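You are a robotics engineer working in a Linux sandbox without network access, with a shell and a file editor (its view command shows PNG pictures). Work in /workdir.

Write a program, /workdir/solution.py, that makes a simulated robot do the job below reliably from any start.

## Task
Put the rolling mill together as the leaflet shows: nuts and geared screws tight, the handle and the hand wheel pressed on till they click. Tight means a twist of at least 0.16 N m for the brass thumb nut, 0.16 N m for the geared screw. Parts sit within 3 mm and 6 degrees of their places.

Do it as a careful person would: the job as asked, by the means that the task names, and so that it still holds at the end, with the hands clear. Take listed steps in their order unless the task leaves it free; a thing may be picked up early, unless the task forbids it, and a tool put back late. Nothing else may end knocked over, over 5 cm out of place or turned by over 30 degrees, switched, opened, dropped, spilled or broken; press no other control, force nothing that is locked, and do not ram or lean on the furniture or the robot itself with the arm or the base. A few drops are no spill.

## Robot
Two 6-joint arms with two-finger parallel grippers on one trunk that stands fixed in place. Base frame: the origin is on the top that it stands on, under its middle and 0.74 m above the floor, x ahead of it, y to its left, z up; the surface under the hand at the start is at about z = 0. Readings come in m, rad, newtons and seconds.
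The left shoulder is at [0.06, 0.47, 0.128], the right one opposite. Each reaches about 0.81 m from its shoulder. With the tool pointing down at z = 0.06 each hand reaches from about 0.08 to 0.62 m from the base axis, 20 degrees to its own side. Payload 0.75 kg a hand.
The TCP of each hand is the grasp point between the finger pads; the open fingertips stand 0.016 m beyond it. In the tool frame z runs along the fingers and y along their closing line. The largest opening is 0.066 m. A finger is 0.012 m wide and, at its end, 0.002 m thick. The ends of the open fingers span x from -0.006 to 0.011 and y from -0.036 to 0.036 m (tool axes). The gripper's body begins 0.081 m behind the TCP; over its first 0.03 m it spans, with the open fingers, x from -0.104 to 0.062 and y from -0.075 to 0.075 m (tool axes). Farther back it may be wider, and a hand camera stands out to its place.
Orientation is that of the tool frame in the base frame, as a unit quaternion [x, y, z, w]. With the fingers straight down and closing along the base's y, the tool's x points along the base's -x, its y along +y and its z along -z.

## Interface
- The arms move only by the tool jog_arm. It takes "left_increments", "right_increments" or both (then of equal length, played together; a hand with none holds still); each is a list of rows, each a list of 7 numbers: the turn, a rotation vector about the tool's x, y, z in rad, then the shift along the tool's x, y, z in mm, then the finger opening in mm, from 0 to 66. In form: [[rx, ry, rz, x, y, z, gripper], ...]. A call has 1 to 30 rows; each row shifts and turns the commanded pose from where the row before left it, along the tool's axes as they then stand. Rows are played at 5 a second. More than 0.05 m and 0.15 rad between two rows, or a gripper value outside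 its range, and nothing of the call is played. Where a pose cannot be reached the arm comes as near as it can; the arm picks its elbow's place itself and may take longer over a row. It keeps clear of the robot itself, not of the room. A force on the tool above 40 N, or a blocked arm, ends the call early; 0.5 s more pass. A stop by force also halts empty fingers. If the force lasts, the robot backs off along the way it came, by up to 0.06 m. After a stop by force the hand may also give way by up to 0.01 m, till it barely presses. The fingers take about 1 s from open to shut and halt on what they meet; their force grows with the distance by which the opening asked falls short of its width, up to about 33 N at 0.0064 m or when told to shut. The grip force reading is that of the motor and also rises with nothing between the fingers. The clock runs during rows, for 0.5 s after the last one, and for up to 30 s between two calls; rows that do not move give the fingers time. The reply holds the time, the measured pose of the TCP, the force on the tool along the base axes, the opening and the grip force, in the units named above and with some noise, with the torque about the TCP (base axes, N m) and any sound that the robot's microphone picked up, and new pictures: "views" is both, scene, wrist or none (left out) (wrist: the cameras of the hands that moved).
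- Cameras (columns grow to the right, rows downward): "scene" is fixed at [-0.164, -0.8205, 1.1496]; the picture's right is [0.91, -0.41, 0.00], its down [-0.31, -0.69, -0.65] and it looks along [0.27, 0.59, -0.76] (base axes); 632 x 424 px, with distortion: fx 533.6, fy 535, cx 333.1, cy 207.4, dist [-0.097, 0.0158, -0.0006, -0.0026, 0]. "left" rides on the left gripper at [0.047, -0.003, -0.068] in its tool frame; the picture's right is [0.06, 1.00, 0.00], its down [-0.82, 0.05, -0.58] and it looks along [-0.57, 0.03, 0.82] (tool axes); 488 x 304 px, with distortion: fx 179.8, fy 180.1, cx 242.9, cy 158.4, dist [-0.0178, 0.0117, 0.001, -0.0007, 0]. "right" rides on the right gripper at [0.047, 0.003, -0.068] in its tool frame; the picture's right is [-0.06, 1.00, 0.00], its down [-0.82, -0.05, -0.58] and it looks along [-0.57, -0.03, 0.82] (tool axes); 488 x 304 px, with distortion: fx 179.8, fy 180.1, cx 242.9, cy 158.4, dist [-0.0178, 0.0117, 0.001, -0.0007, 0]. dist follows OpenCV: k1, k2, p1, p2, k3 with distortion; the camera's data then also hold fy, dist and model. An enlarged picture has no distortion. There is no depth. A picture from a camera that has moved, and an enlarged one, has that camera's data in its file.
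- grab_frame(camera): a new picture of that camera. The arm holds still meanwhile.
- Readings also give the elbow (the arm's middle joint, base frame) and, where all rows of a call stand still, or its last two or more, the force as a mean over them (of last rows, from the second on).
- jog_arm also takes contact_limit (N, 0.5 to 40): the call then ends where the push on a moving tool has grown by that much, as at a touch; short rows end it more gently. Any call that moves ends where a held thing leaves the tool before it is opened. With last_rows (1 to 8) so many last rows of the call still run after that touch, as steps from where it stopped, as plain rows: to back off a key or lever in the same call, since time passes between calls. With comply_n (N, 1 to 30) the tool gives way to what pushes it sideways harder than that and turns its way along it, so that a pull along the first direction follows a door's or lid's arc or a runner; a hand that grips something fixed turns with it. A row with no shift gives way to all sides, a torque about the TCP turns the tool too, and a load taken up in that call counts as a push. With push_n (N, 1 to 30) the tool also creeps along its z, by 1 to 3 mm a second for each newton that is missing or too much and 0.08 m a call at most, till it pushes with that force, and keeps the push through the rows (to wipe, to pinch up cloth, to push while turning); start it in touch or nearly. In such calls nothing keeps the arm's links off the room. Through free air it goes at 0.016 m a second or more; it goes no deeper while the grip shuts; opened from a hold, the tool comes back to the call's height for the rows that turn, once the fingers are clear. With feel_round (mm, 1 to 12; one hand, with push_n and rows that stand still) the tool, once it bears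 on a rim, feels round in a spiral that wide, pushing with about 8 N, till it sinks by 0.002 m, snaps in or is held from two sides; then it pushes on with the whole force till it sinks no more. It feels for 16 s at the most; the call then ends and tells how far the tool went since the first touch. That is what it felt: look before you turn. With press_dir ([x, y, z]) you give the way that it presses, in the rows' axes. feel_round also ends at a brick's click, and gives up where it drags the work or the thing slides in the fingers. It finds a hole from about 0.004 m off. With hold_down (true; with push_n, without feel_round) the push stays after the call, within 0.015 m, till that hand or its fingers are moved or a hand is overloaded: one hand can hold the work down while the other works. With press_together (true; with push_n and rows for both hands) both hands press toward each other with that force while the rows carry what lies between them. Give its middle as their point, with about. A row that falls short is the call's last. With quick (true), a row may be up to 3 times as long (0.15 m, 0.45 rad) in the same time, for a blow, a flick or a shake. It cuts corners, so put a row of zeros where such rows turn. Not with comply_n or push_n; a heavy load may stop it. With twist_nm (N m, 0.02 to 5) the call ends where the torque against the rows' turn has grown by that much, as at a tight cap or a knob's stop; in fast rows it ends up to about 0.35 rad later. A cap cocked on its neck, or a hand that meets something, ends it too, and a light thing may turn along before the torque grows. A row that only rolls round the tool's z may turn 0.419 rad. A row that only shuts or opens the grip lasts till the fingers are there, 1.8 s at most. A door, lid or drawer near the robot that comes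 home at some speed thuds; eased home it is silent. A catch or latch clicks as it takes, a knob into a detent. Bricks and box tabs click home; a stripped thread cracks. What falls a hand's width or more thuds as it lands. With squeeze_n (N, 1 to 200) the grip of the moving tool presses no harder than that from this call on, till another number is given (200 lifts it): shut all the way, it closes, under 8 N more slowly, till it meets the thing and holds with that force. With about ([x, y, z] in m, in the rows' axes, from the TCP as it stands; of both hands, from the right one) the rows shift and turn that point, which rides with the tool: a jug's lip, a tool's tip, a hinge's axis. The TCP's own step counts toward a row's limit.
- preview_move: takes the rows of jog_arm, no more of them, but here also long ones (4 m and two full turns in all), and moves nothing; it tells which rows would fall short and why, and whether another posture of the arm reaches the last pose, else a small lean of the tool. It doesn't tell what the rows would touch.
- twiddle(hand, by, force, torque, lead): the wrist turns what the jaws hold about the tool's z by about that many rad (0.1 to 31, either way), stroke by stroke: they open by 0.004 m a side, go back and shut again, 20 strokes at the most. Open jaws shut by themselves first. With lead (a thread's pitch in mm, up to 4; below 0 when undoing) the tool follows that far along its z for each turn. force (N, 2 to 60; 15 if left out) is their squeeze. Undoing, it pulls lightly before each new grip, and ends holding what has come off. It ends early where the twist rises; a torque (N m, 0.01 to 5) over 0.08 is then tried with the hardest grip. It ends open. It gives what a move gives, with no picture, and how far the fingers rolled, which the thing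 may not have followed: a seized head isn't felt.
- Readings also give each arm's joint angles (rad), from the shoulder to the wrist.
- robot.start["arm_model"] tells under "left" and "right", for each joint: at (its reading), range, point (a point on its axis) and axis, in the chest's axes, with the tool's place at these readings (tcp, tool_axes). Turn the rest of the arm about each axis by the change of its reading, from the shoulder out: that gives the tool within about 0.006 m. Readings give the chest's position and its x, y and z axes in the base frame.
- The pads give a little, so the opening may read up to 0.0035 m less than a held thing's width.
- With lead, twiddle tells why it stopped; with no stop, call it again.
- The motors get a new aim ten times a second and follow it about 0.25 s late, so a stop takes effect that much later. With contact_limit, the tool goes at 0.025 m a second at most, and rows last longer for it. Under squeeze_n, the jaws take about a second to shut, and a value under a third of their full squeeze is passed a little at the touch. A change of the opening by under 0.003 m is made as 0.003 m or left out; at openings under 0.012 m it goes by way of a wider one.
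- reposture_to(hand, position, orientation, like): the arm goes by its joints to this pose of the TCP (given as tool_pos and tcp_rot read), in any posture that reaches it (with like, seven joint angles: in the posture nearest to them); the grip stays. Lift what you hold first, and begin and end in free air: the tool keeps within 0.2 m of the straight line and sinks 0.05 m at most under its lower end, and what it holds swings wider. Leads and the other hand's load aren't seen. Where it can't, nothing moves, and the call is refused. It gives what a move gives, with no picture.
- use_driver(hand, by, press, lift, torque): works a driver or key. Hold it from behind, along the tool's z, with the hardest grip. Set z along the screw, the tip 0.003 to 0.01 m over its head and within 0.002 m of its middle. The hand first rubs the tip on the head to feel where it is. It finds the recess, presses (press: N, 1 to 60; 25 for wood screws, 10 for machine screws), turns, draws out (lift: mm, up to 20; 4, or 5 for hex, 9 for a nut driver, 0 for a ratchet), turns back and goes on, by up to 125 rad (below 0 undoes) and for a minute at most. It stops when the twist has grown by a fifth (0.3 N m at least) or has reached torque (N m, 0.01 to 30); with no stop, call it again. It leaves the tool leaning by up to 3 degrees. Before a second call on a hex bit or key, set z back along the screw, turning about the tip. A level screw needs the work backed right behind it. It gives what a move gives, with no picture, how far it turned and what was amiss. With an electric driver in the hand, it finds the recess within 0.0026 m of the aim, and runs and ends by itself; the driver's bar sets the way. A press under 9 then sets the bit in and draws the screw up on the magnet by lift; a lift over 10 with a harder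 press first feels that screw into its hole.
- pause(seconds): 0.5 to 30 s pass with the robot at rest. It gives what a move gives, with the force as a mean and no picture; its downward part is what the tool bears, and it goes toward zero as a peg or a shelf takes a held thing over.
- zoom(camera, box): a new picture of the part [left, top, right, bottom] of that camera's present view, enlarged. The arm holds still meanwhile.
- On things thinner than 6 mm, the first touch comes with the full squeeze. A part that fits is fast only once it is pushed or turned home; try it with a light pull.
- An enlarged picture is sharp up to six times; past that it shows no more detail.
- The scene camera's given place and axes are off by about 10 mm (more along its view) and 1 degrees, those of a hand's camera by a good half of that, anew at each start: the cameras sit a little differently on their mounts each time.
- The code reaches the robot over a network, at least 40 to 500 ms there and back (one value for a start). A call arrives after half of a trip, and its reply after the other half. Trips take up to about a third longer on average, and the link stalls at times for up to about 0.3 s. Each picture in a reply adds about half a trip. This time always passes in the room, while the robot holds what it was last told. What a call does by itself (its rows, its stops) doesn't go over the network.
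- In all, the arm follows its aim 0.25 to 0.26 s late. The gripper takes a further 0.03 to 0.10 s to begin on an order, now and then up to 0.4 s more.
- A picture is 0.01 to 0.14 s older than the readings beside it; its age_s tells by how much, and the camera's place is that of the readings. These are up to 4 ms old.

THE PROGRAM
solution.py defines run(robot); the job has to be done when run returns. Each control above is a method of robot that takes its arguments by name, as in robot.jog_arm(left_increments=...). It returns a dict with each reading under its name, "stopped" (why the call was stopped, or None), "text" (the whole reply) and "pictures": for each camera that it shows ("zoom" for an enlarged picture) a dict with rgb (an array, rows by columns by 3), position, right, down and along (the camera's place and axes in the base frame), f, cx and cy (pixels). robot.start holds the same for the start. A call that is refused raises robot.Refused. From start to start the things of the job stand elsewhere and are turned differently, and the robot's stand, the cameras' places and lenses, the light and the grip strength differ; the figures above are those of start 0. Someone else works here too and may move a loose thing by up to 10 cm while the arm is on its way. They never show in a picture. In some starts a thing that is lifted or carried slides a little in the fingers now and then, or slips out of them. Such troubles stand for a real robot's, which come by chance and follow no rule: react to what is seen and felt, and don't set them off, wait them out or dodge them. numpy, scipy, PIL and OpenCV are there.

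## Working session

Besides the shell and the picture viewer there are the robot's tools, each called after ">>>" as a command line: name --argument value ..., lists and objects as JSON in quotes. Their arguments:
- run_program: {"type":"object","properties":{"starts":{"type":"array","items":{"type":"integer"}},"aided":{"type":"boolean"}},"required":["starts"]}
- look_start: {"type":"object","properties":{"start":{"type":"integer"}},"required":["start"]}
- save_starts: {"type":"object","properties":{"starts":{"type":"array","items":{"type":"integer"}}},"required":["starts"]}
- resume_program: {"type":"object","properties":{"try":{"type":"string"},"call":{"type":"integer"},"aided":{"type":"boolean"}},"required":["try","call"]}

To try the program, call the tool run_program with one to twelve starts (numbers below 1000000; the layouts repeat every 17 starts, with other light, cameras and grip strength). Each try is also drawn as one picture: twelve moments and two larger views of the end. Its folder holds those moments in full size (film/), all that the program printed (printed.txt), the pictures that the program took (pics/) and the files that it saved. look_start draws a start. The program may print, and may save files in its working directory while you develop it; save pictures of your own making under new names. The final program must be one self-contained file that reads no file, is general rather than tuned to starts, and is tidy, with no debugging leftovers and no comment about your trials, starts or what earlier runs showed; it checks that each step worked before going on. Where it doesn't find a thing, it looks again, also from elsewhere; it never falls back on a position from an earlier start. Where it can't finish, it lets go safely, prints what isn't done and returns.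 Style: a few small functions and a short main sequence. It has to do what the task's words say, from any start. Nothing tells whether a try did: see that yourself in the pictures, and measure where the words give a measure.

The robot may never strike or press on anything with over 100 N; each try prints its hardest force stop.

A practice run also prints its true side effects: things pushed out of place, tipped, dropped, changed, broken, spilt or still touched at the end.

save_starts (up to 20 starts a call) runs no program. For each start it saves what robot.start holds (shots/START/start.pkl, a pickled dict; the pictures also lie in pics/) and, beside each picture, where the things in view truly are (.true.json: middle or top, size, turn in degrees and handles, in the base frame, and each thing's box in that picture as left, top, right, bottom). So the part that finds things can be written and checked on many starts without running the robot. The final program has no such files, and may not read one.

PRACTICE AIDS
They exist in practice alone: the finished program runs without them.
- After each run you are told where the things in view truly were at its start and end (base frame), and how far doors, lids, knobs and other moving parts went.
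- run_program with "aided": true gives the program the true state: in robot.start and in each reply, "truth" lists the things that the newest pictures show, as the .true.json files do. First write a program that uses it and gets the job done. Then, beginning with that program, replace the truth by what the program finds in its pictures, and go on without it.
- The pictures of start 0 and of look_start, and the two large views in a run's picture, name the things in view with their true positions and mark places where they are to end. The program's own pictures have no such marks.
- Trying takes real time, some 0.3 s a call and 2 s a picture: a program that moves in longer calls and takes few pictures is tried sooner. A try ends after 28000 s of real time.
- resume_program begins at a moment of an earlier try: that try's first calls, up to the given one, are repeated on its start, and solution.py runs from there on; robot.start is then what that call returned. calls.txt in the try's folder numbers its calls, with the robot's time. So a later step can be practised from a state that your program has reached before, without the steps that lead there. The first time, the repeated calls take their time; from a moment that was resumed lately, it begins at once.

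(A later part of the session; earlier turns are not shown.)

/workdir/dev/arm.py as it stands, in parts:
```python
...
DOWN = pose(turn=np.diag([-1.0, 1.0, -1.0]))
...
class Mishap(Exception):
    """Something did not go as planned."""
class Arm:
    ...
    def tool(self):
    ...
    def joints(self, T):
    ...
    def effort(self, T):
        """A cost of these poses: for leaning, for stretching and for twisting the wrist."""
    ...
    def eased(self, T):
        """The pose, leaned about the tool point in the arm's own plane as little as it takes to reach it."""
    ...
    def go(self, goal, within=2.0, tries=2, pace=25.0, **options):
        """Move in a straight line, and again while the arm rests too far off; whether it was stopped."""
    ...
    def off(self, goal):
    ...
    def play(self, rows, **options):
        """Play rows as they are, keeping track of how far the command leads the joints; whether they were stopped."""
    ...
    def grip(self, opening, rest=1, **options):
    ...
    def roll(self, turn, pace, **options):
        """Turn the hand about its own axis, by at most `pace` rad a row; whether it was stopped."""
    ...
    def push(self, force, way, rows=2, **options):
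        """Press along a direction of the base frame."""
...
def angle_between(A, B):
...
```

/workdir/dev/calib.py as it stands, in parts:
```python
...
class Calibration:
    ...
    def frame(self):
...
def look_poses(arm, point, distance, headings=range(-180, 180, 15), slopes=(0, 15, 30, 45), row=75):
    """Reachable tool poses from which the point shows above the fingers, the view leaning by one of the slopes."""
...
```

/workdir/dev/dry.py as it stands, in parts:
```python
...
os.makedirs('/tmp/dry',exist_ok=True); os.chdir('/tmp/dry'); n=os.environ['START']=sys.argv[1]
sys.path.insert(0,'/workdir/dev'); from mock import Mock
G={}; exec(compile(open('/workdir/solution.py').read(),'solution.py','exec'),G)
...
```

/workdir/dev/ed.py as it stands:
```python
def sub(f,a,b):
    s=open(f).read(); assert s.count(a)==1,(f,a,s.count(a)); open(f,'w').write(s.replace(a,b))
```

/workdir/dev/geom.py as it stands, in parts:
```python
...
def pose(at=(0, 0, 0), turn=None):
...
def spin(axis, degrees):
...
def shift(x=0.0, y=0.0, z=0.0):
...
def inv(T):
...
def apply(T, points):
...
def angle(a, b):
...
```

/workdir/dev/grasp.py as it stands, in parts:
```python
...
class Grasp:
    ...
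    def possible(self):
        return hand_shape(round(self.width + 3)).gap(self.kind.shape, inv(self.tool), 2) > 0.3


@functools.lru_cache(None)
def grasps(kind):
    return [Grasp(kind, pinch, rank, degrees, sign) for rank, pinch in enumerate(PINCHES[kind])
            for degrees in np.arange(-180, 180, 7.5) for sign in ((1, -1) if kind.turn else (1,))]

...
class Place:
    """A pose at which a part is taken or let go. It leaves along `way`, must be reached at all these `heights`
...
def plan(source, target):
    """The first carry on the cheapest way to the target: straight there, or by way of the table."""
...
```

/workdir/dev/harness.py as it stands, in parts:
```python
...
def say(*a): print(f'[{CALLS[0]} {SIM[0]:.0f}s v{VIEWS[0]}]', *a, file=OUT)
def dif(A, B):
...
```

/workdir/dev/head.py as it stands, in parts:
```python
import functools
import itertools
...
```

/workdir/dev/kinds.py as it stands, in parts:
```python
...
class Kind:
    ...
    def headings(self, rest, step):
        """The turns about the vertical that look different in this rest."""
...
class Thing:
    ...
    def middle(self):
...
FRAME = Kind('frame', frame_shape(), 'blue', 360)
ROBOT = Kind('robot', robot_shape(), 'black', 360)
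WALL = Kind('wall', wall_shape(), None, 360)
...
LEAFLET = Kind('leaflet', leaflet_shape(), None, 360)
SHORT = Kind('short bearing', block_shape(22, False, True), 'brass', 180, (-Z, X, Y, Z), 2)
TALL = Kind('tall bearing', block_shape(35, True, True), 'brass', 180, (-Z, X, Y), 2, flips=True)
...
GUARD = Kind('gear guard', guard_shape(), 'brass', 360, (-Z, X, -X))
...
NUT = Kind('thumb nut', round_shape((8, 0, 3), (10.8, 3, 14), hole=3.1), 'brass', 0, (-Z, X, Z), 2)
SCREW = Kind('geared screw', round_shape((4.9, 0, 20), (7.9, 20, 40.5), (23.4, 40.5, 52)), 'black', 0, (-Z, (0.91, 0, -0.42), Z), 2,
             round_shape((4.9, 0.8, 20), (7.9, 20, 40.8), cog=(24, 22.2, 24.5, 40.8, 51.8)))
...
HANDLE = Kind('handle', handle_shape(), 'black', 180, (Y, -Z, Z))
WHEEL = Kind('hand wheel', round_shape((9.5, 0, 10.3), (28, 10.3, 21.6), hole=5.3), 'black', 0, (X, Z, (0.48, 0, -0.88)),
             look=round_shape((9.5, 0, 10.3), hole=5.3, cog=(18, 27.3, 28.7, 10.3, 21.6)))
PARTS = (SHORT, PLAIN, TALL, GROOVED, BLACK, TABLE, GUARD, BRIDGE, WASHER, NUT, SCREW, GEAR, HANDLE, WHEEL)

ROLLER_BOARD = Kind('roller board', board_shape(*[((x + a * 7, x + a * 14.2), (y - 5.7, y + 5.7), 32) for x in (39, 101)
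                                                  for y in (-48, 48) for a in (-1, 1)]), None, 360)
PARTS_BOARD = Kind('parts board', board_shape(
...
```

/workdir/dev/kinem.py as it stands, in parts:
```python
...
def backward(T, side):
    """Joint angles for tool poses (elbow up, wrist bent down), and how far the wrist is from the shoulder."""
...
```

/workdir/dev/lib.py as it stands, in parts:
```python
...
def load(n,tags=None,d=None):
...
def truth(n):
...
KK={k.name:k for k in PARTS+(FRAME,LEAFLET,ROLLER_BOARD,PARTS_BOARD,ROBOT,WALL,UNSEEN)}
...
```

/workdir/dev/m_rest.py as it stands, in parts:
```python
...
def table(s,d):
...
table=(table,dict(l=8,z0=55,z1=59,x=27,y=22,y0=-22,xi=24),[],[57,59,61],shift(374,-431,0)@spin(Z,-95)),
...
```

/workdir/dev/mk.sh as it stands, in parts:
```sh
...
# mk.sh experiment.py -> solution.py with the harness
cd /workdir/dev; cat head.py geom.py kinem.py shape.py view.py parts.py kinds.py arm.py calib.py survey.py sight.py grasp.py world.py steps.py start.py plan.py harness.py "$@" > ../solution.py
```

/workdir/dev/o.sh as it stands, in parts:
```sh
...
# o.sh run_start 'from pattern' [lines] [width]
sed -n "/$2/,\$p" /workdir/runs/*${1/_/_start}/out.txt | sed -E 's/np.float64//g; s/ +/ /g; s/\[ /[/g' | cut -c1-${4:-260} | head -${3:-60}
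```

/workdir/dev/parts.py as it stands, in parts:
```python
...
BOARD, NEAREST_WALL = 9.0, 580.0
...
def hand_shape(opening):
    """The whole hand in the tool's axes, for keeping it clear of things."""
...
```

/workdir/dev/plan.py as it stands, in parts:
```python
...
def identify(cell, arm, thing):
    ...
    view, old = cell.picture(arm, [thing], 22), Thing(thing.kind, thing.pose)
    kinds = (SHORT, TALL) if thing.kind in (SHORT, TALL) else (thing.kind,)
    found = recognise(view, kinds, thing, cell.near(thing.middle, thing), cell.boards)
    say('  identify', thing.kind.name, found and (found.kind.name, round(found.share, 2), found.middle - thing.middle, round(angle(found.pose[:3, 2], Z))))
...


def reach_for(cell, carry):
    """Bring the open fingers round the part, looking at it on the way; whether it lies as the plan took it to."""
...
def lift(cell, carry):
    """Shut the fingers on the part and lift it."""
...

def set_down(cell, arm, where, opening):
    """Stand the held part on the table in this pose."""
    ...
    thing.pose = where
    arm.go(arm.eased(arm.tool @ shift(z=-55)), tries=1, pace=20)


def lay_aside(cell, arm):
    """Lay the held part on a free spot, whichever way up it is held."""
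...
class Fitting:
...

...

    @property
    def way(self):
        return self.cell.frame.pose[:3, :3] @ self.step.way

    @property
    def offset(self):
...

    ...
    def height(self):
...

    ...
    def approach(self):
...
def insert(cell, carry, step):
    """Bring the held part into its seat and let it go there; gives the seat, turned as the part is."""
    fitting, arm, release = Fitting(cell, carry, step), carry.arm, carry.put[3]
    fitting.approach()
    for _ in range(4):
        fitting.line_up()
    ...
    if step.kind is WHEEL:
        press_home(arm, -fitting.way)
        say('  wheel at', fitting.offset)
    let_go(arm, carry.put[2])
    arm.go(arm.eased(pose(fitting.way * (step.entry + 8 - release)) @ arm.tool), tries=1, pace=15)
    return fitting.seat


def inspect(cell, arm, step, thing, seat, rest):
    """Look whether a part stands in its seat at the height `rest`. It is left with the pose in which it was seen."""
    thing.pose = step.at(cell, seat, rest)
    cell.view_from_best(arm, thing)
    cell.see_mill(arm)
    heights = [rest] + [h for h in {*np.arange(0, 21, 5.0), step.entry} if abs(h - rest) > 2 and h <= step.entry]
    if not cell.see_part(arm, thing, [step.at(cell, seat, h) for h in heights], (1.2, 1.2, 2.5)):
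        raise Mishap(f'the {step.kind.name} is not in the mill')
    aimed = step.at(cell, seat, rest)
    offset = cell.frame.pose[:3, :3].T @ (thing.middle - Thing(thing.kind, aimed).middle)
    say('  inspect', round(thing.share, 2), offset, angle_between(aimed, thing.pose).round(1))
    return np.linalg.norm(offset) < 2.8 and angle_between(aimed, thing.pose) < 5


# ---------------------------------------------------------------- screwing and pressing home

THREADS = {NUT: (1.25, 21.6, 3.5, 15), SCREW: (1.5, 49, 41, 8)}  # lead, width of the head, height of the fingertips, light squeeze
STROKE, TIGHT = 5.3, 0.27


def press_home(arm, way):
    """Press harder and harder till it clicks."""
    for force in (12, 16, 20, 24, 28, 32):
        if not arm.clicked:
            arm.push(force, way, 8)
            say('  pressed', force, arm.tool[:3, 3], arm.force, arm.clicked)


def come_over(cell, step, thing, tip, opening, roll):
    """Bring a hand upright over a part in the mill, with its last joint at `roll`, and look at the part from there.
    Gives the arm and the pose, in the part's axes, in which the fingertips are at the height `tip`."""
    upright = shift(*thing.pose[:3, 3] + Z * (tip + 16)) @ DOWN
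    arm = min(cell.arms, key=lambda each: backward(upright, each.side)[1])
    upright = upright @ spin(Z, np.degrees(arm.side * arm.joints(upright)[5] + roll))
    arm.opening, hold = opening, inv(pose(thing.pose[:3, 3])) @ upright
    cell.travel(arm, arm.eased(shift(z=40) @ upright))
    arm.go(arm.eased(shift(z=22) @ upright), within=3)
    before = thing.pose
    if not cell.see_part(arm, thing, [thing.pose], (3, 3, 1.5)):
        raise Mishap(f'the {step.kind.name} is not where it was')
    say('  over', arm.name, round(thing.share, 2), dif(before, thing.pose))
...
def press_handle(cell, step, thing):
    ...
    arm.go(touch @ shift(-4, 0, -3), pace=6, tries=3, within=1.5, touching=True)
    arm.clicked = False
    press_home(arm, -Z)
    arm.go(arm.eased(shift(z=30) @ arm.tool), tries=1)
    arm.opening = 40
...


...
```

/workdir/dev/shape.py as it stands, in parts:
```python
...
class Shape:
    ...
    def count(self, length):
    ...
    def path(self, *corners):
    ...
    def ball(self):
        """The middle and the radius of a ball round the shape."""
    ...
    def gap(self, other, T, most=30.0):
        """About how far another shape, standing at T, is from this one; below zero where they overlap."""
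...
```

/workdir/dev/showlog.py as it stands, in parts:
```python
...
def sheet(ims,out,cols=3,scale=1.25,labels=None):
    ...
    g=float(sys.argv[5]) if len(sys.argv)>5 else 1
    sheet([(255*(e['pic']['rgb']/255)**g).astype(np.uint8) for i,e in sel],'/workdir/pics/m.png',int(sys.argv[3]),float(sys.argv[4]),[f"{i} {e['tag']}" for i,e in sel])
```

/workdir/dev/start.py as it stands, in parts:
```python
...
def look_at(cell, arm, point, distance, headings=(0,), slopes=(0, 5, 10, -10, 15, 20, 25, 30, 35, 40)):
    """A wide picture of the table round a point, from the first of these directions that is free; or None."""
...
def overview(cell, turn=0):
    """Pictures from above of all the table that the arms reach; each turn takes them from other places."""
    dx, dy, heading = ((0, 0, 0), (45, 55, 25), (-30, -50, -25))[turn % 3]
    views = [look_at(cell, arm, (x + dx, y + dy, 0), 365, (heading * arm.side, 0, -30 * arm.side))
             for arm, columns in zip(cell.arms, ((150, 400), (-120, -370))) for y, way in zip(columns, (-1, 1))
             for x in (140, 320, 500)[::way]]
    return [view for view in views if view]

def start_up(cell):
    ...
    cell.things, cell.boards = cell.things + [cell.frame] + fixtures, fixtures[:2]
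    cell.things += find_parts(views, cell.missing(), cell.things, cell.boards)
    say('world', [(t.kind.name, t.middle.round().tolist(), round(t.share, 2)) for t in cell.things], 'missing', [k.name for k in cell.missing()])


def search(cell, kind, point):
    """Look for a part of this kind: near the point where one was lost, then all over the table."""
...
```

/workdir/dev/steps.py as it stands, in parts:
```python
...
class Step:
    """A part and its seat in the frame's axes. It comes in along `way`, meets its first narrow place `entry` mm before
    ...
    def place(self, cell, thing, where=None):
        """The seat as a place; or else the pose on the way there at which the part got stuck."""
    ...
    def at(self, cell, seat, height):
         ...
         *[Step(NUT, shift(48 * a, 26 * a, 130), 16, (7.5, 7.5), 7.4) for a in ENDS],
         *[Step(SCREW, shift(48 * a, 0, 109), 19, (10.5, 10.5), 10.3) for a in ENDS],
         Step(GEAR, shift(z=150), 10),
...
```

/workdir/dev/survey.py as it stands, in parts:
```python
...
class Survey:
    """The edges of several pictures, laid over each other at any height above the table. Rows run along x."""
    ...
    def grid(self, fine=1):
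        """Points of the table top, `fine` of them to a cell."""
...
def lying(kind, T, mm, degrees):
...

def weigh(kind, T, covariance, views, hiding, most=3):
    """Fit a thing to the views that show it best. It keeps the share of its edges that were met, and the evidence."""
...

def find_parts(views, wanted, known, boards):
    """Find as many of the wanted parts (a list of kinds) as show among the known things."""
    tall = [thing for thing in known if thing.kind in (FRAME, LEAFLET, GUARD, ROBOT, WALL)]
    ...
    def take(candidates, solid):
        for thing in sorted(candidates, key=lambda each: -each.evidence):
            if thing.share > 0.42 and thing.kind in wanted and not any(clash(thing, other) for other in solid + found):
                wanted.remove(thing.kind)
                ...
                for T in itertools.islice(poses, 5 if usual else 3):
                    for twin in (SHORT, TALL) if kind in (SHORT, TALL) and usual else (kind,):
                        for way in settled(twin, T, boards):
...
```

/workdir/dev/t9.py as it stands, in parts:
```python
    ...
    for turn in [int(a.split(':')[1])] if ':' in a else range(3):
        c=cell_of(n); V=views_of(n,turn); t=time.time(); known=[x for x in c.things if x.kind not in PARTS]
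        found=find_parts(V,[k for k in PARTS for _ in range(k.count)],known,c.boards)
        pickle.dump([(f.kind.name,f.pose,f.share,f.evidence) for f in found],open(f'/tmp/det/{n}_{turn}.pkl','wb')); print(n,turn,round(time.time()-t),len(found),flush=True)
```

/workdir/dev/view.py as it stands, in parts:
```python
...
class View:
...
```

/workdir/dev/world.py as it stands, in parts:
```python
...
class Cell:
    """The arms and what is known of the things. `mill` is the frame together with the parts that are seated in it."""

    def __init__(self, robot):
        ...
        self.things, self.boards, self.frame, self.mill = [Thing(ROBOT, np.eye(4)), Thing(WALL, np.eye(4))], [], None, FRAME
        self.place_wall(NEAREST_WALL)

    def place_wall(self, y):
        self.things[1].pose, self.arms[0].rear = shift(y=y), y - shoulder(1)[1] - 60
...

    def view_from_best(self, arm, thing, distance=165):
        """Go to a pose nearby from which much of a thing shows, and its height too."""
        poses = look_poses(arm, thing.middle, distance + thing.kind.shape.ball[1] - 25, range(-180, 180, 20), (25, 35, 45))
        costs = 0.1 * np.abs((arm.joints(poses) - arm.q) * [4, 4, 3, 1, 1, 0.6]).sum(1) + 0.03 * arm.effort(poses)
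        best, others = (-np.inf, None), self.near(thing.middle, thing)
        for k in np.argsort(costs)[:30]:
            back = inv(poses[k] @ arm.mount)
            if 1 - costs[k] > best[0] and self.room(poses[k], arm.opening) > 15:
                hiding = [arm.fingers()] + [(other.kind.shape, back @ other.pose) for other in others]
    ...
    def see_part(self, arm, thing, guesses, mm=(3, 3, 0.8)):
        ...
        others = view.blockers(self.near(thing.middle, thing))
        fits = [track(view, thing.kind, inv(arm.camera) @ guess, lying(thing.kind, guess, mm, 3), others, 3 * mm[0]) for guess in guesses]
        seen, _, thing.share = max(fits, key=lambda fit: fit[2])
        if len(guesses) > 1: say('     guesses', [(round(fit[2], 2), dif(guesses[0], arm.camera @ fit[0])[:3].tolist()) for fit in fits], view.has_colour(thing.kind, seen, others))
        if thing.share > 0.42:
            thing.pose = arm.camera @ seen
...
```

View /workdir/pics/m0.png

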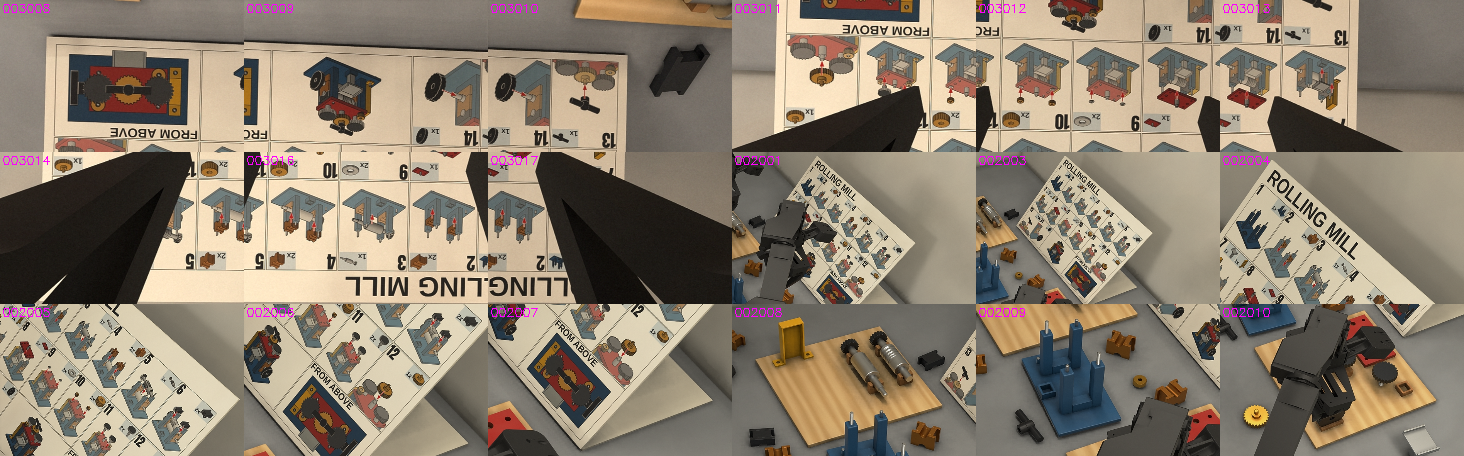

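```bash
cd /workdir/dev; cat > /tmp/e2.py <<'EOF'
import sys; sys.path.insert(0,'/workdir/dev')
from ed import sub
s=open('plan.py').read()
a=s.index("def inspect(")
s=s[:a]+'''def inspect(cell, arm, step, thing, seat, rest):
    """Look whether a part stands in its seat at the height `rest`, and again from elsewhere if it seems not to.
    It is left with the pose in which it was seen."""
    heights, found = [rest] + [h for h in {*np.arange(5, 21, 5.0), step.entry} if rest + 3 < h <= step.entry], None
    for look in range(3):
        thing.pose = step.at(cell, seat, rest)
        cell.view_from_best(arm, thing, elsewhere=look > 0)
        cell.see_mill(arm)
        aimed, way = Thing(thing.kind, step.at(cell, seat, rest)), cell.frame.pose[:3, :3] @ step.way
        if cell.see_part(arm, thing, [step.at(cell, seat, h) for h in heights], 0.7 + 1.8 * np.abs(way)):
            offset = thing.middle - aimed.middle
            say('  inspect', round(thing.share, 2), cell.frame.pose[:3, :3].T @ offset, angle_between(aimed.pose, thing.pose).round(1))
            if offset @ way < 2.8 and np.linalg.norm(np.cross(offset, way)) < 2.8 and angle_between(aimed.pose, thing.pose) < 5.5:
                return True
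            if found is not None:
                return False
            found = thing.pose
    if found is None:
        raise Mishap(f'the {step.kind.name} is not in the mill')
    thing.pose = found
    return False


# ---------------------------------------------------------------- screwing and pressing home

THREADS = {NUT: (1.25, 21.6, 3.5, 15), SCREW: (1.5, 49, 41, 8)}  # lead, width of the head, height of the fingertips, light squeeze
STROKE, FREE_RUN = 5.2, 34.0  # rad: one turn of the wrist, and how far a thread surely runs before it seats
TIGHT, ENOUGH = 0.25, 0.19  # N m: the twist aimed at, and the least that will do if the fingers slip


def press_home(arm, way):
    """Press harder and harder till it clicks."""
    for force in (12, 16, 20, 24, 28, 30):
        if not arm.clicked:
            arm.push(force, way, 8)
            say('  pressed', force, arm.tool[:3, 3], arm.force, arm.clicked)


def come_over(cell, step, thing, tip, opening, roll):
    """Bring a hand upright over a part in the mill, with its last joint at `roll`, and look at the part from there.
    Gives the arm and the pose in which the fingertips are at the part's height `tip`."""
    upright = shift(*thing.pose[:3, 3] + Z * (tip + 16)) @ DOWN
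    arm = min(cell.arms, key=lambda each: backward(upright, each.side)[1])
    upright = upright @ spin(Z, np.degrees(arm.side * arm.joints(upright)[5] + roll))
    arm.opening, hold = opening, inv(pose(thing.pose[:3, 3])) @ upright
    cell.travel(arm, arm.eased(shift(z=40) @ upright))
    arm.go(arm.eased(shift(z=22) @ upright), within=3)
    before = thing.pose
    seen = cell.see_part(arm, thing, [thing.pose], (3, 3, 1))
    say('  over', arm.name, seen, round(thing.share, 2), dif(before, thing.pose))
    return arm, pose(thing.pose[:3, 3]) @ hold


def run_down(arm, squeeze, fast):
    """One stroke with a light grip, of which so many rad go fast; whether the twist rose."""
    arm.grip(0.0, squeeze_n=squeeze)
    return any(arm.roll(turn, pace, twist_nm=0.1) for turn, pace in ((fast, 0.41), (STROKE - fast, 0.1)) if turn > 0.05)


def pull_tight(arm):
    """Turn on in small steps with the hardest grip; the highest twist felt beyond the wrist's own friction."""
    arm.roll(0.06, 0.1)
    friction, peak, log = max(arm.twist, 0.0), 0.0, []
    arm.grip(0.0, rest=2, squeeze_n=200)
    for k in range(16):
        if peak < TIGHT and (k < 10 or peak > 0.1):
            arm.roll(0.025 if arm.twist > friction + 0.07 else 0.04, 0.1)
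            peak = max(peak, arm.twist - friction); log.append(round(float(arm.twist), 2))
    say('  pulled', round(friction, 2), log, round(arm.width, 1))
    return peak


def tighten(cell, step, thing):
    """Run a nut or a screw down its thread and pull it tight; the arm that did it, and whether it is tight."""
    lead, width, tip, squeeze = THREADS[step.kind]
    arm, start = come_over(cell, step, thing, tip, width + 12, -STROKE / 2)
    turned, peaks, seated = 0.0, [0.0], False
    for _ in range(18):
        goal = shift(z=-min(lead * turned / 2 / np.pi, step.rest)) @ start
        if not turned or arm.off(goal) > 2:
            arm.go(goal, within=1.2, tries=3, pace=6)
        before, d0 = arm.q[5], dif(goal, arm.tool)
        if seated:
            peaks.append(pull_tight(arm))
            seated = peaks[-1] > 0.1
        else:
            seated = run_down(arm, squeeze, np.clip(FREE_RUN - turned, 0, STROKE)) or turned > FREE_RUN
        turn = abs(arm.q[5] - before)
        say('  stroke', d0[:3], round(turned + turn, 1), seated, 'w', round(arm.width, 1), 'twist', round(arm.twist, 2), arm.tool[:3, 3] - goal[:3, 3])
        arm.grip(width + 12, squeeze_n=200)
        if max(peaks) > (TIGHT if len(peaks) < 4 else ENOUGH) or len(peaks) > 6:
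            break
        arm.roll(-turn, 0.41)
        if not seated:
            arm.play([[0, 0, 0, 0, 0, lead * turn / 2 / np.pi]])
        turned += turn
    arm.go(arm.eased(shift(z=30) @ arm.tool), tries=1)
    return arm, max(peaks) > ENOUGH


def press_handle(cell, step, thing):
    """Press the handle home with the tips of the shut fingers; the arm that did it, and whether it clicked."""
    arm, touch = come_over(cell, step, thing, 25.5, 40, 0)
    arm.grip(0.0, squeeze_n=200)
    arm.go(touch @ shift(-4, 0, -3), pace=6, tries=3, within=1.5, touching=True)
    press_home(arm, -Z)
    arm.go(arm.eased(shift(z=30) @ arm.tool), tries=1)
    arm.opening = 40
    return arm, arm.clicked


def fasten(cell, step, thing, seat):
    """Screw or press a part home from where it rests; whether it is fast and in its place."""
    for _ in range(3):
        try:
            arm, fast = (press_handle if step.kind is HANDLE else tighten)(cell, step, thing)
            if inspect(cell, arm, step, thing, seat, 0) and fast:
                return True
        except Mishap as mishap:
            say('MISHAP', mishap)
            for arm in cell.arms:
                get_clear(arm)
    return False


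# ---------------------------------------------------------------- the job

def get_clear(arm):
    """Open an empty hand and raise it."""
    if not arm.parked:
        arm.grip(max(arm.opening, arm.width + 12), squeeze_n=200)
        arm.go(arm.eased(shift(z=np.clip(260 - arm.tool[2, 3], 0, 60)) @ arm.tool), tries=1)


def recover(cell, arm, thing):
    """After a mishap with a part: get the hand free and forget where the part was. Gives the point to look near."""
    with contextlib.suppress(Mishap):
        if arm.held and arm.width > arm.hold - 4:
            lay_aside(cell, arm)
    with contextlib.suppress(Mishap):
        if arm.held:
            thing.pose, thing.grip, arm.held = arm.tool @ thing.grip, None, None
        get_clear(arm)
    cell.things.remove(thing)
    cell.doubted.append(thing)
    return thing.middle


def choose(cell, step):
    """The loose part to use for a step, or None. A bearing not yet seen from close by may be of either height."""
    things = [thing for thing in cell.loose() if thing.kind is step.kind or thing.kind in twins(step.kind) and not thing.sure]
    thing = min(things, default=None, key=lambda each: (each.kind is not step.kind, not each.sure,
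                                                        np.linalg.norm(each.middle - apply(cell.frame.pose, step.seat[:3, 3]))))
    if thing:
        thing.kind = step.kind
    return thing


def bring(cell, step, carry, target):
    """Carry a part to its seat or to a stop on the way; gives the seat if it got there."""
    if not reach_for(cell, carry):
        return None
    lift(cell, carry)
    if carry.target is target:
        return insert(cell, carry, step)
    return set_down(cell, carry.arm, carry.put[1] @ inv(carry.grasp.tool), carry.put[2])


def install(cell, step):
    """Carry out a step of the leaflet; whether it is done."""
    lost = stuck = None
    for _ in range(12):
        if not stuck and (lost is not None or not choose(cell, step)):
            search(cell, step.kind, lost)
        thing, lost = stuck or choose(cell, step), None
        if not thing or sum(arm.bumps for arm in cell.arms) > 6:
            say('none known'); return False
        source, target = step.place(cell, thing, thing.pose) if stuck else Place(cell, thing, thing.pose), step.place(cell, thing)
        carry, stuck = plan(source, target), None
        if not carry:
            say('no plan', thing.kind.name, thing.middle.round(), round(angle(thing.pose[:3, 2], Z)))
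            cell.things.remove(thing)
            cell.doubted.append(thing)
            lost = thing.middle
            continue
        say('PLAN', thing.kind.name, thing.middle.round(), carry.arm.name, round(carry.cost, 1), 'w', carry.grasp.width, 'tilt', round(angle(carry.take[1][:3, 2], -Z)), round(angle(carry.put[1][:3, 2], -Z)), 'drop', round(carry.put[3], 1), 'direct' if carry.target is target else carry.target.pose[:3, 3])
        try:
            seat = bring(cell, step, carry, target)
            if seat is None:
                continue
            if not inspect(cell, carry.arm, step, thing, seat, step.rest):
                stuck, thing.sure = thing, True
                continue
        except Mishap as mishap:
            say('MISHAP', mishap, carry.arm.tool[:3, 3].round())
            carry.grasp.discourage()
            lost = recover(cell, carry.arm, thing)
            continue
        done = fasten(cell, step, thing, seat) if step.rest else step.kind is not WHEEL or carry.arm.clicked
        thing.seat = seat
        cell.place_mill(cell.frame.pose)
        cell.rebuild_mill()
        return done
    return False


'''
open('plan.py','w').write(s)
sub('plan.py','''    kinds = (SHORT, TALL) if thing.kind in (SHORT, TALL) else (thing.kind,)
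''','''    kinds = [kind for kind in twins(thing.kind) if sum(other.kind is kind and other.seat is not None for other in cell.things) < kind.count]
''')
sub('plan.py','''def set_down(''','''def withdraw(cell, arm, way, far):
    """Draw the open hand back from what it has let go, along its own axis or along `way`, whichever is freer."""
    ways = (-arm.tool[:3, 2], way)
    rooms = [sum(cell.room(pose(each * h) @ arm.tool, arm.opening, most=2) for h in (6, 12, 20, 30)) for each in ways]
    arm.go(arm.eased(pose(ways[int(rooms[1] > rooms[0] + 1)] * far) @ arm.tool), tries=1, pace=15)


def set_down(''')
sub('plan.py','''    arm.go(arm.eased(arm.tool @ shift(z=-55)), tries=1, pace=20)
''','''    withdraw(cell, arm, Z, 55)
''')
sub('plan.py','''    arm.go(arm.eased(pose(fitting.way * (step.entry + 8 - release)) @ arm.tool), tries=1, pace=15)
    return''','''    withdraw(cell, arm, fitting.way, 35)
    return''')
sub('plan.py','''    fitting.approach()
''','''    arm.clicked = False
    fitting.approach()
''')
sub('head.py','import functools','import contextlib\nimport functools')
sub('kinds.py','''
ROLLER_BOARD = Kind''','''

def twins(kind):
    """The kinds that look like this one from afar."""
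    return (SHORT, TALL) if kind in (SHORT, TALL) else (kind,)


ROLLER_BOARD = Kind''')
sub('grasp.py','''        return hand_shape(round(self.width + 3)).gap(self.kind.shape, inv(self.tool), 2) > 0.3
''','''        return hand_shape(round(self.width + 3)).gap(self.kind.shape, inv(self.tool), 2) > 0.3

    def discourage(self):
        """Make this grasp and those like it a little dearer, after it has failed."""
        for other in grasps(self.kind):
            other.cost += 0.8 * (other.width == self.width and angle_between(other.tool, self.tool) < 20)
''')
sub('world.py','''        self.place_wall(NEAREST_WALL)
''','''        self.doubted = []
        self.place_wall(NEAREST_WALL)
''')
sub('world.py','''`mill` is the frame together with the parts that are seated in it."""''','''`mill` is the frame together with the parts that are seated in it,
    and `doubted` are the sightings of parts that came to nothing."""''')
sub('world.py','''    def view_from_best(self, arm, thing, distance=165):
        """Go to a pose nearby from which much of a thing shows, and its height too."""
        poses = look_poses(arm, thing.middle, distance + thing.kind.shape.ball[1] - 25, range(-180, 180, 20), (25, 35, 45))
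        costs = 0.1 * np.abs((arm.joints(poses) - arm.q) * [4, 4, 3, 1, 1, 0.6]).sum(1) + 0.03 * arm.effort(poses)
''','''    def view_from_best(self, arm, thing, elsewhere=False):
        """Go to a pose nearby from which much of a thing shows, and its height too; if asked, from another side than now."""
        poses = look_poses(arm, thing.middle, 140 + thing.kind.shape.ball[1], range(-180, 180, 20), (35, 45, 55))
        costs = 0.1 * np.abs((arm.joints(poses) - arm.q) * [4, 4, 3, 1, 1, 0.6]).sum(1) + 0.03 * arm.effort(poses)
        if elsewhere:
            costs += np.linalg.norm((poses @ arm.mount - arm.camera)[:, :3, 3], axis=1) < 90
''')
sub('world.py',"if 1 - costs[k] > best[0] and","if 1 - costs[k] > best[0] and") 
sub('world.py',"lying(thing.kind, guess, mm, 3), others, 3 * mm[0])","lying(thing.kind, guess, mm, 3), others, 3 * max(mm[0], 1.2))")
sub('world.py',''', view.has_colour(thing.kind, seen, others))
''',''')
''')
sub('steps.py',"Step(SCREW, shift(48 * a, 0, 109), 19, (10.5, 10.5), 10.3)","Step(SCREW, shift(48 * a, 0, 110), 18, (9.5, 9.5), 9.3)")
EOF
python /tmp/e2.py; grep -n "clicked" *.py | grep -v "^x[12]" | cut -c1-160
```

```text
arm.py:22:        self.held, self.hold, self.rear, self.bumps, self.clicked = None, 0.0, 200.0, 0, False
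arm.py:35:        self.clicked |= any(sound in str(reply.get('heard')) for sound in ('snap', 'click'))
plan.py:165:    arm.clicked = False
plan.py:215:        if not arm.clicked:
plan.py:217:            say('  pressed', force, arm.tool[:3, 3], arm.force, arm.clicked)
plan.py:283:    """Press the handle home with the tips of the shut fingers; the arm that did it, and whether it clicked."""
plan.py:290:    return arm, arm.clicked
plan.py:380:        done = fasten(cell, step, thing, seat) if step.rest else step.kind is not WHEEL or carry.arm.clicked
```

```bash
cd /workdir/dev; cat > /tmp/e3.py <<'EOF'
import sys; sys.path.insert(0,'/workdir/dev')
from ed import sub
sub('plan.py','''def press_home(arm, way):
    """Press harder and harder till it clicks."""
    for force in (12, 16, 20, 24, 28, 30):
        if not arm.clicked:''','''def press_home(cell, arm, way):
    """Press harder and harder till it clicks."""
    for force in (12, 16, 20, 24, 28, 30):
        if not cell.clicked:''')
sub('plan.py',"press_home(arm, -Z)","press_home(cell, arm, -Z)")
sub('plan.py',"press_home(arm, -fitting.way)","press_home(cell, arm, -fitting.way)")
sub('plan.py',"return arm, arm.clicked","return arm, cell.clicked")
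sub('plan.py',"or carry.arm.clicked","or cell.clicked")
sub('plan.py',"    arm.clicked = False\n","    for each in cell.arms:\n        each.clicked = False\n")
sub('world.py','''    def place_wall(''','''    @property
    def clicked(self):
        return any(arm.clicked for arm in self.arms)

    def place_wall(''')
s=open('start.py').read()
a=s.index("def search(")
s=s[:a]+'''def look_round(cell, point, turn):
    """Two pictures of the table round a point; each turn takes them from other sides."""
    arm = cell.arms[int(point[1] < 0)]
    sides = (((0, (0, 10, 20, 30, 40)), (-70, (20, 30, 40))), ((60, (15, 25, 35)), (-120, (15, 25, 35))))[turn]
    views = [look_at(cell, arm, (*point[:2], 0), 290, np.array([0, -30, 30, -60, 60]) + heading * arm.side, slopes) for heading, slopes in sides]
    return [view for view in views if view]


def survey_anew(cell, turn):
    """Look over all the table and find the loose parts afresh; those that do not show are kept as they were known."""
    views, old = overview(cell, turn), [thing for thing in cell.loose() if thing.kind in PARTS and not thing.sure]
    cell.things = [thing for thing in cell.things if thing not in old]
    found = find_parts(views, cell.missing(), cell.things, cell.boards, cell.doubted)
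    cell.things += found
    for thing in old:
        if thing.kind in cell.missing() and all(np.linalg.norm(thing.middle - other.middle) > 15 for other in found):
            cell.things.append(thing)
    say('survey', turn, [(t.kind.name, t.middle.round().tolist(), round(t.share, 2), round(angle(t.pose[:3, 2], Z))) for t in found], 'missing', [k.name for k in cell.missing()])


def search(cell, kind, point):
    """Look for a part of this kind: near the point where one was lost, then all over the table."""
    known, views = sum(thing.kind is kind for thing in cell.things), []
    for turn in range(2 * (point is None), 4):
        if turn < 2:
            views += look_round(cell, point, turn)
            found = find_parts(views, [kind], cell.things, cell.boards, cell.doubted)
            cell.things += found
            say('search', turn, [(t.kind.name, t.middle.round().tolist(), round(t.share, 2), round(angle(t.pose[:3, 2], Z))) for t in found])
        else:
            cell.surveys += 1
            survey_anew(cell, cell.surveys)
        if sum(thing.kind is kind for thing in cell.things) > (known if turn < 2 else sum(each.kind is kind and each.seat is not None for each in cell.things)):
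            return


'''
open('start.py','w').write(s)
sub('world.py',"self.doubted = []","self.doubted, self.surveys = [], 0")
sub('start.py','''    views = [look_at(cell, arm, (x + dx, y + dy, 0), 365, (heading * arm.side, 0, -30 * arm.side))
             for arm, columns in zip(cell.arms, ((150, 400), (-120, -370))) for y, way in zip(columns, (-1, 1))
             for x in (140, 320, 500)[::way]]''','''    views = [look_at(cell, arm, (x + dx, y + dy, 0), 365, (heading * arm.side, 0, -30 * arm.side))
             for arm, columns in zip(cell.arms, ((70, 250, 430), (-50, -230, -410))) for y, way in zip(columns, (-1, 1, -1))
             for x in (90, 230, 370, 510)[::way]]''')
sub('start.py',"((0, 0, 0), (45, 55, 25), (-30, -50, -25))","((0, 0, 0), (40, 45, 25), (-25, -45, -25))")
sub('start.py',"cell.things += find_parts(views, cell.missing(), cell.things, cell.boards)\n    say('world'","cell.things += find_parts(views, cell.missing(), cell.things, cell.boards, ())\n    say('world'")
sub('survey.py','''def find_parts(views, wanted, known, boards):
    """Find as many of the wanted parts (a list of kinds) as show among the known things."""''','''def find_parts(views, wanted, known, boards, doubted):
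    """Find as many of the wanted parts (a list of kinds) as show among the known things. Where a sighting has come to
    nothing before, it has to be the clearer."""''')
sub('survey.py','''            if thing.share > 0.42 and thing.kind in wanted''','''            doubts = sum(other.kind is thing.kind and np.linalg.norm(other.middle - thing.middle) < 12 for other in doubted)
            if thing.share > 0.42 + 0.09 * doubts and thing.kind in wanted''')
sub('survey.py',"for twin in (SHORT, TALL) if kind in (SHORT, TALL) and usual else (kind,):","for twin in twins(kind) if usual else (kind,):")
sub('survey.py',"def weigh(kind, T, covariance, views, hiding, most=3):","def weigh(kind, T, covariance, views, hiding, most=4):")
sub('t9.py',"V=views_of(n,turn)","V=views_of(n,turn)+views_of(n,(turn+1)%3)")
sub('t9.py',"known,c.boards)","known,c.boards,())")
EOF
python /tmp/e3.py; export OMP_NUM_THREADS=1 OPENBLAS_NUM_THREADS=1; (python t9.py 1 2 3 5 12:0 12:1 > /tmp/a.txt & python t9.py 6 8 10 11 12:2 > /tmp/b.txt; wait); cat /tmp/a.txt /tmp/b.txt | tr '\n' ';'; python t10.py 1 2 3 5 6 8 10 11 12
```

```text
Still running in the background as job /tmp/bash_jobs.1000/101eee614567 (pid 7384).
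```

```bash
cat /tmp/bash_jobs.1000/101eee614567/stdout /tmp/bash_jobs.1000/101eee614567/stderr
```

```text
1 0 47 20;1 1 40 20;1 2 40 20;2 0 49 20;2 1 39 20;2 2 46 20;3 0 51 20;3 1 46 20;3 2 48 20;5 0 48 20;5 1 52 20;5 2 57 19;12 0 47 19;12 1 37 19;6 0 39 20;6 1 37 20;6 2 41 20;8 0 50 20;8 1 49 19;8 2 51 20;10 0 46 20;10 1 41 19;10 2 42 20;11 0 50 19;11 1 56 20;11 2 59 19;12 2 54 19;start 1
   [377 308  32] 0 plain rol t90 0.49 | 1 plain rol t90 0.57 | 2 plain rol t90 0.53 | T plain rol t90 1.00
start 2
start 3
   [321 145   8] 0 handle t90 0.57 | 1 handle t90 0.50
   [339 146  11] 2 handle t79 0.48
start 5
   [ 217 -342   27] 0 feed tabl t71 0.43
   [ 611 -524   16] 1 feed tabl t76 0.43
   [ 228 -381   23] T feed tabl t66 1.00
start 6
   [404 459  22] 0 tall bear t13 0.64 | 1 tall bear t13 0.62 | 2 tall bear t0 0.55 | T tall bear t13 1.00
   [261 435  31] 0 pressure  t90 0.50
   [442 100   7] 0 thumb nut t0 0.59 | 1 thumb nut t0 0.44 | 2 thumb nut t0 0.42 | T thumb nut t0 1.00
   [ 35 143   9] 1 pressure  t0 0.64 | 2 pressure  t0 0.59 | T pressure  t0 1.00
start 8
   [ 452 -122   15] 0 brass gea t0 0.42 | 2 brass gea t12 0.55 | T brass gea t12 1.00
start 10
   [445  52   7] 0 thumb nut t0 0.71 | 2 thumb nut t0 0.58
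start 11
   [ 721 -151   15] 1 pressure  t90 0.43
   [397 479  14] T pressure  t21 1.00
start 12
   [381 303  32] 0 plain rol t90 0.50 | 1 plain rol t90 0.55 | 2 plain rol t90 0.57 | T plain rol t90 1.00
```

```bash
cd /workdir/dev; cat t11.py; cat > t13.py <<'EOF'
"""t13.py start x y z ... -> crops of all saved overview views"""
from t9 import *
from showlog import sheet
ims=[]; A=sys.argv[1:]
for i in range(0,len(A),4):
    n=int(A[i]); p=np.array(A[i+1:i+4],float); V=sum([views_of(n,t) for t in range(3)],[]); row=[]
    for k,v in enumerate(V):
        c=apply(inv(v.camera),p)
        if v.shows(c,12):
            u=v.project(c); r=45*v.f/c[2]; M=np.array([[80/r,0,80-u[0]*80/r],[0,80/r,80-u[1]*80/r]])
            im=cv2.warpAffine((255*(v.rgb/255)**.7).astype(np.uint8),M,(160,160),flags=cv2.INTER_CUBIC); cv2.putText(im,f'{n}:{k}',(2,12),0,.4,(255,0,255)); row.append(im)
    row=row[::max(1,len(row)//8)][:8]; ims.append(np.hstack(row+[0*row[0]]*(8-len(row))))
cv2.imwrite('/workdir/pics/m.png',np.vstack(ims)[...,::-1])
EOF
python - <<'EOF'
from t9 import *
for t in range(3):
    D=[d[0] for d in pickle.load(open(f'/tmp/det/12_{t}.pkl','rb'))]
    print([k.name for k in PARTS if D.count(k.name)<k.count])
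print([(t['name'],t['centre'],t['tilt']) for t in truth(12) if 'bear' in t['name'] or 'press' in t['name'] or 'nut' in t['name']])
EOF
python t13.py 3 325 145 10  5 228 -381 23  8 452 -122 15 10 445 52 7 11 397 479 14 6 261 435 31
```

```text
from t9 import *
from showlog import sheet
cases=[(1,1,BLACK,(133,50)),(6,0,BLACK,(35,143)),(11,0,BLACK,(397,479)),(12,0,BLACK,(96,165)),(5,0,TABLE,(226,-381)),(5,1,GUARD,(271,416)),(3,2,WHEEL,(260,-319))]
ims=[]
for n,turn,kind,p in cases:
    V=views_of(n,turn); P=np.array([*p,15.]); k=0
    for v in sorted(V,key=lambda v:np.linalg.norm(v.project(apply(inv(v.camera),P))-v.size/2))[:4]:
        u=v.project(apply(inv(v.camera),P)).astype(int); im=np.pad(v.rgb,((300,300),(300,300),(0,0)))[np.clip(u[1],-200,500)+255:,np.clip(u[0],-200,700)+255:][:90,:90]
        ims.append(cv2.resize(im,None,fx=2.3,fy=2.3,interpolation=cv2.INTER_CUBIC))
ims=[ims[i*4+j] for j in range(4) for i in range(len(cases))]
sheet(ims,'../pics/m.png',len(cases),1)
['geared screw']
['geared screw']
['geared screw']
[('short bronze bearing', [0.16, 0.033, 0.011], 0), ('tall bronze bearing', [0.468, 0.159, 0.023], 15), ('black pressure block', [0.296, 0.231, 0.018], 0), ('short bronze bearing', [0.243, 0.504, 0.011], 0), ('tall bronze bearing', [0.13, 0.297, 0.018], 0), ('black pressure block', [0.105, 0.164, 0.009], 0), ('brass thumb nut', [0.396, -0.286, 0.016], 0)]
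```

View /workdir/pics/m.png

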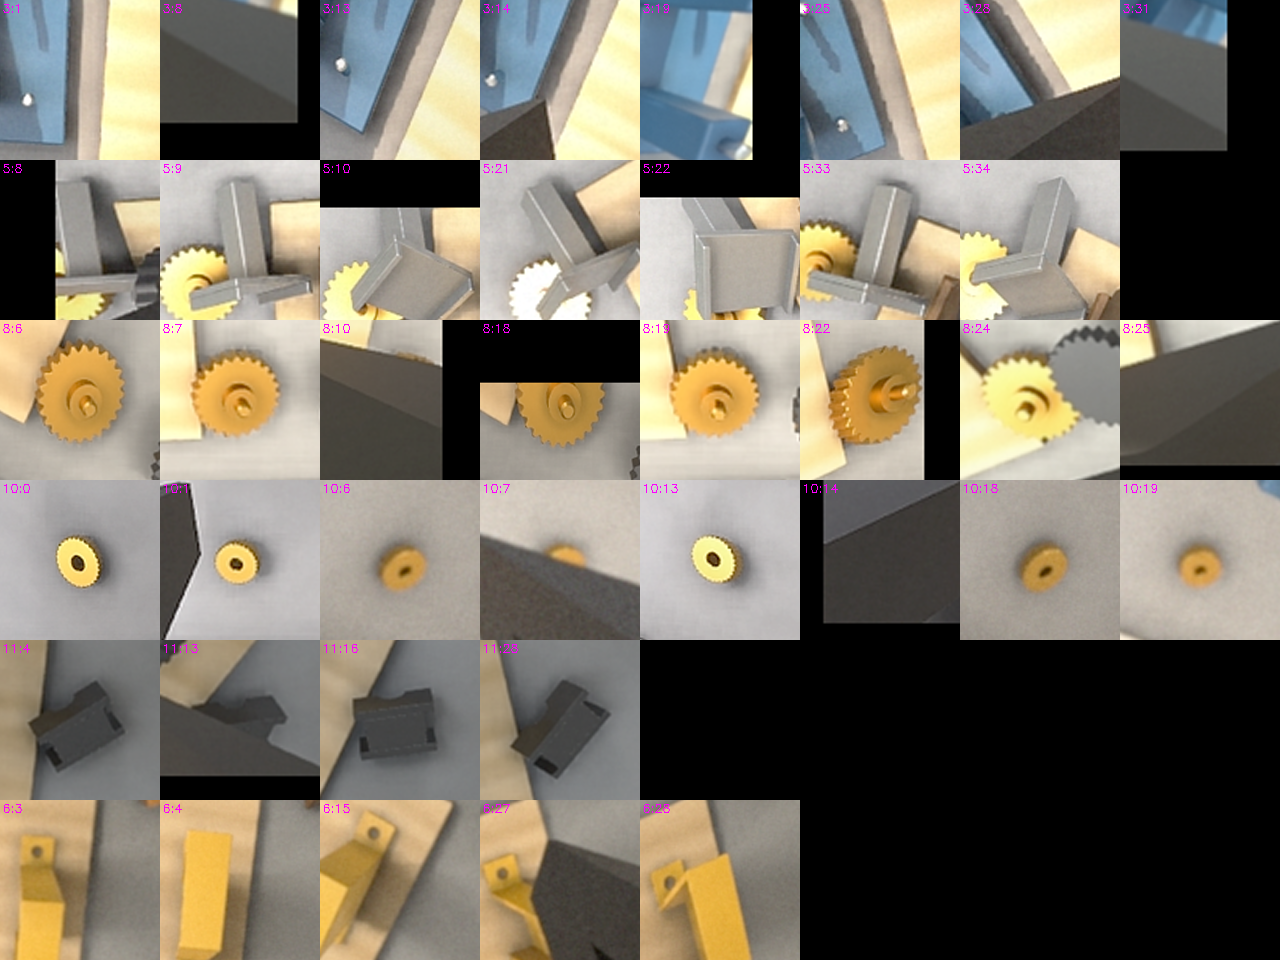

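```bash
cd /workdir/dev; cat > t14.py <<'EOF'
"""t14.py start turn kind x y: why is it (not) found"""
from t9 import *
def why(n,turn,name,p):
    c=cell_of(n); V=views_of(n,turn)+views_of(n,(turn+1)%3); kind=KK[name]
    tall=[t for t in c.things if t.kind in (FRAME,LEAFLET,GUARD,ROBOT,WALL)]; s=Survey(V,tall); raised=on_board(c.boards,s.grid())
    print('==',n,turn,name,p)
    for r,rest in enumerate(kind.rests):
        t=time.time(); P=s.propose(kind,rest,30,np.ones(s.SIZE),kind.headings(rest,10),raised); t=time.time()-t
        col=[sum(v.has_colour(kind,inv(v.camera)@T,v.blockers(tall)) for v in V) for T in P]
        for k,T in enumerate(P):
            if np.linalg.norm(Thing(kind,T).middle[:2]-p)<25:
                print(' rest',r,f'{t:.1f}s rank',k,'coloured before',np.count_nonzero(col[:k]),'colour',col[k],Thing(kind,T).middle.round(),[round(weigh(kind,*w,V,tall).share,2) for w in settled(kind,T,c.boards)])
if __name__=='__main__':
    A=sys.argv[1:]
    for i in range(0,len(A),5): why(int(A[i]),int(A[i+1]),A[i+2],np.array(A[i+3:i+5],float))
EOF
python - <<'EOF'
from t9 import *
for n,k in ((3,HANDLE),(12,SCREW)):
    print([(t.kind.name,t.middle.round(),round(angle(t.pose[:3,2],Z))) for t in cell_of(n).things if t.kind is k], [(t['name'],t['centre'],t['tilt']) for t in truth(n) if k.name in t['name']])
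print([(d[0],d[1][:3,3].round()) for d in pickle.load(open('/tmp/det/12_0.pkl','rb')) if d[0]=='geared screw'])
EOF
grep -h "^\[.*world" ../runs/020_start12/out.txt | sed 's/np.float64//g' | cut -c1-1500
```

```text
[] []
[('geared screw', array([ 334., -224.,   38.]), 1)] []
[('geared screw', array([ 334., -224.,   12.]))]
[59 117s v27] world [('robot', [54.0, 0.0, 130.0], 0.0), ('wall', [350.0, 673.0, 400.0], 0.0), ('frame', [290.0, 44.0, 76.0], 0.0), ('roller board', [342.0, 309.0, 16.0], (0.61)), ('parts board', [334.0, -232.0, 15.0], (0.74)), ('leaflet', [590.0, 40.0, 139.0], (0.74)), ('grooved roller', [442.0, 315.0, 32.0], (0.62)), ('geared screw', [334.0, -224.0, 38.0], (0.7)), ('washer', [268.0, -216.0, 18.0], (0.91)), ('washer', [226.0, -216.0, 17.0], (0.92)), ('hand wheel', [247.0, -322.0, 37.0], (0.67)), ('plain roller', [381.0, 303.0, 32.0], (0.52)), ('bridge', [560.0, -271.0, 20.0], (0.84)), ('gear guard', [274.0, 413.0, 58.0], (0.81)), ('short bearing', [237.0, 503.0, 11.0], (0.83)), ('tall bearing', [122.0, 297.0, 18.0], (0.75)), ('tall bearing', [460.0, 156.0, 24.0], (0.71)), ('brass gear', [83.0, -124.0, 15.0], (0.67)), ('short bearing', [151.0, 32.0, 11.0], (0.65)), ('handle', [333.0, -297.0, 18.0], (0.83)), ('pressure block', [288.0, 230.0, 18.0], (0.72)), ('pressure block', [300.0, 161.0, 13.0], (0.51)), ('feed table', [404.0, -162.0, 42.0], (0.59)), ('thumb nut', [385.0, -288.0, 16.0], (0.69)), ('thumb nut', [423.0, 9.0, 7.0], (0.68))] missing ['geared screw']
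```

```bash
cd /workdir/dev; python - <<'EOF'
from t9 import *
from showlog import sheet
ims=[]
for n in (12,3):
    V=views_of(n,0); ims+=[(255*(V[k].rgb/255)**.7).astype(np.uint8) for k in range(6,12)]
sheet(ims,'../pics/m.png',3,1)
EOF
```

```text
(no output)
```

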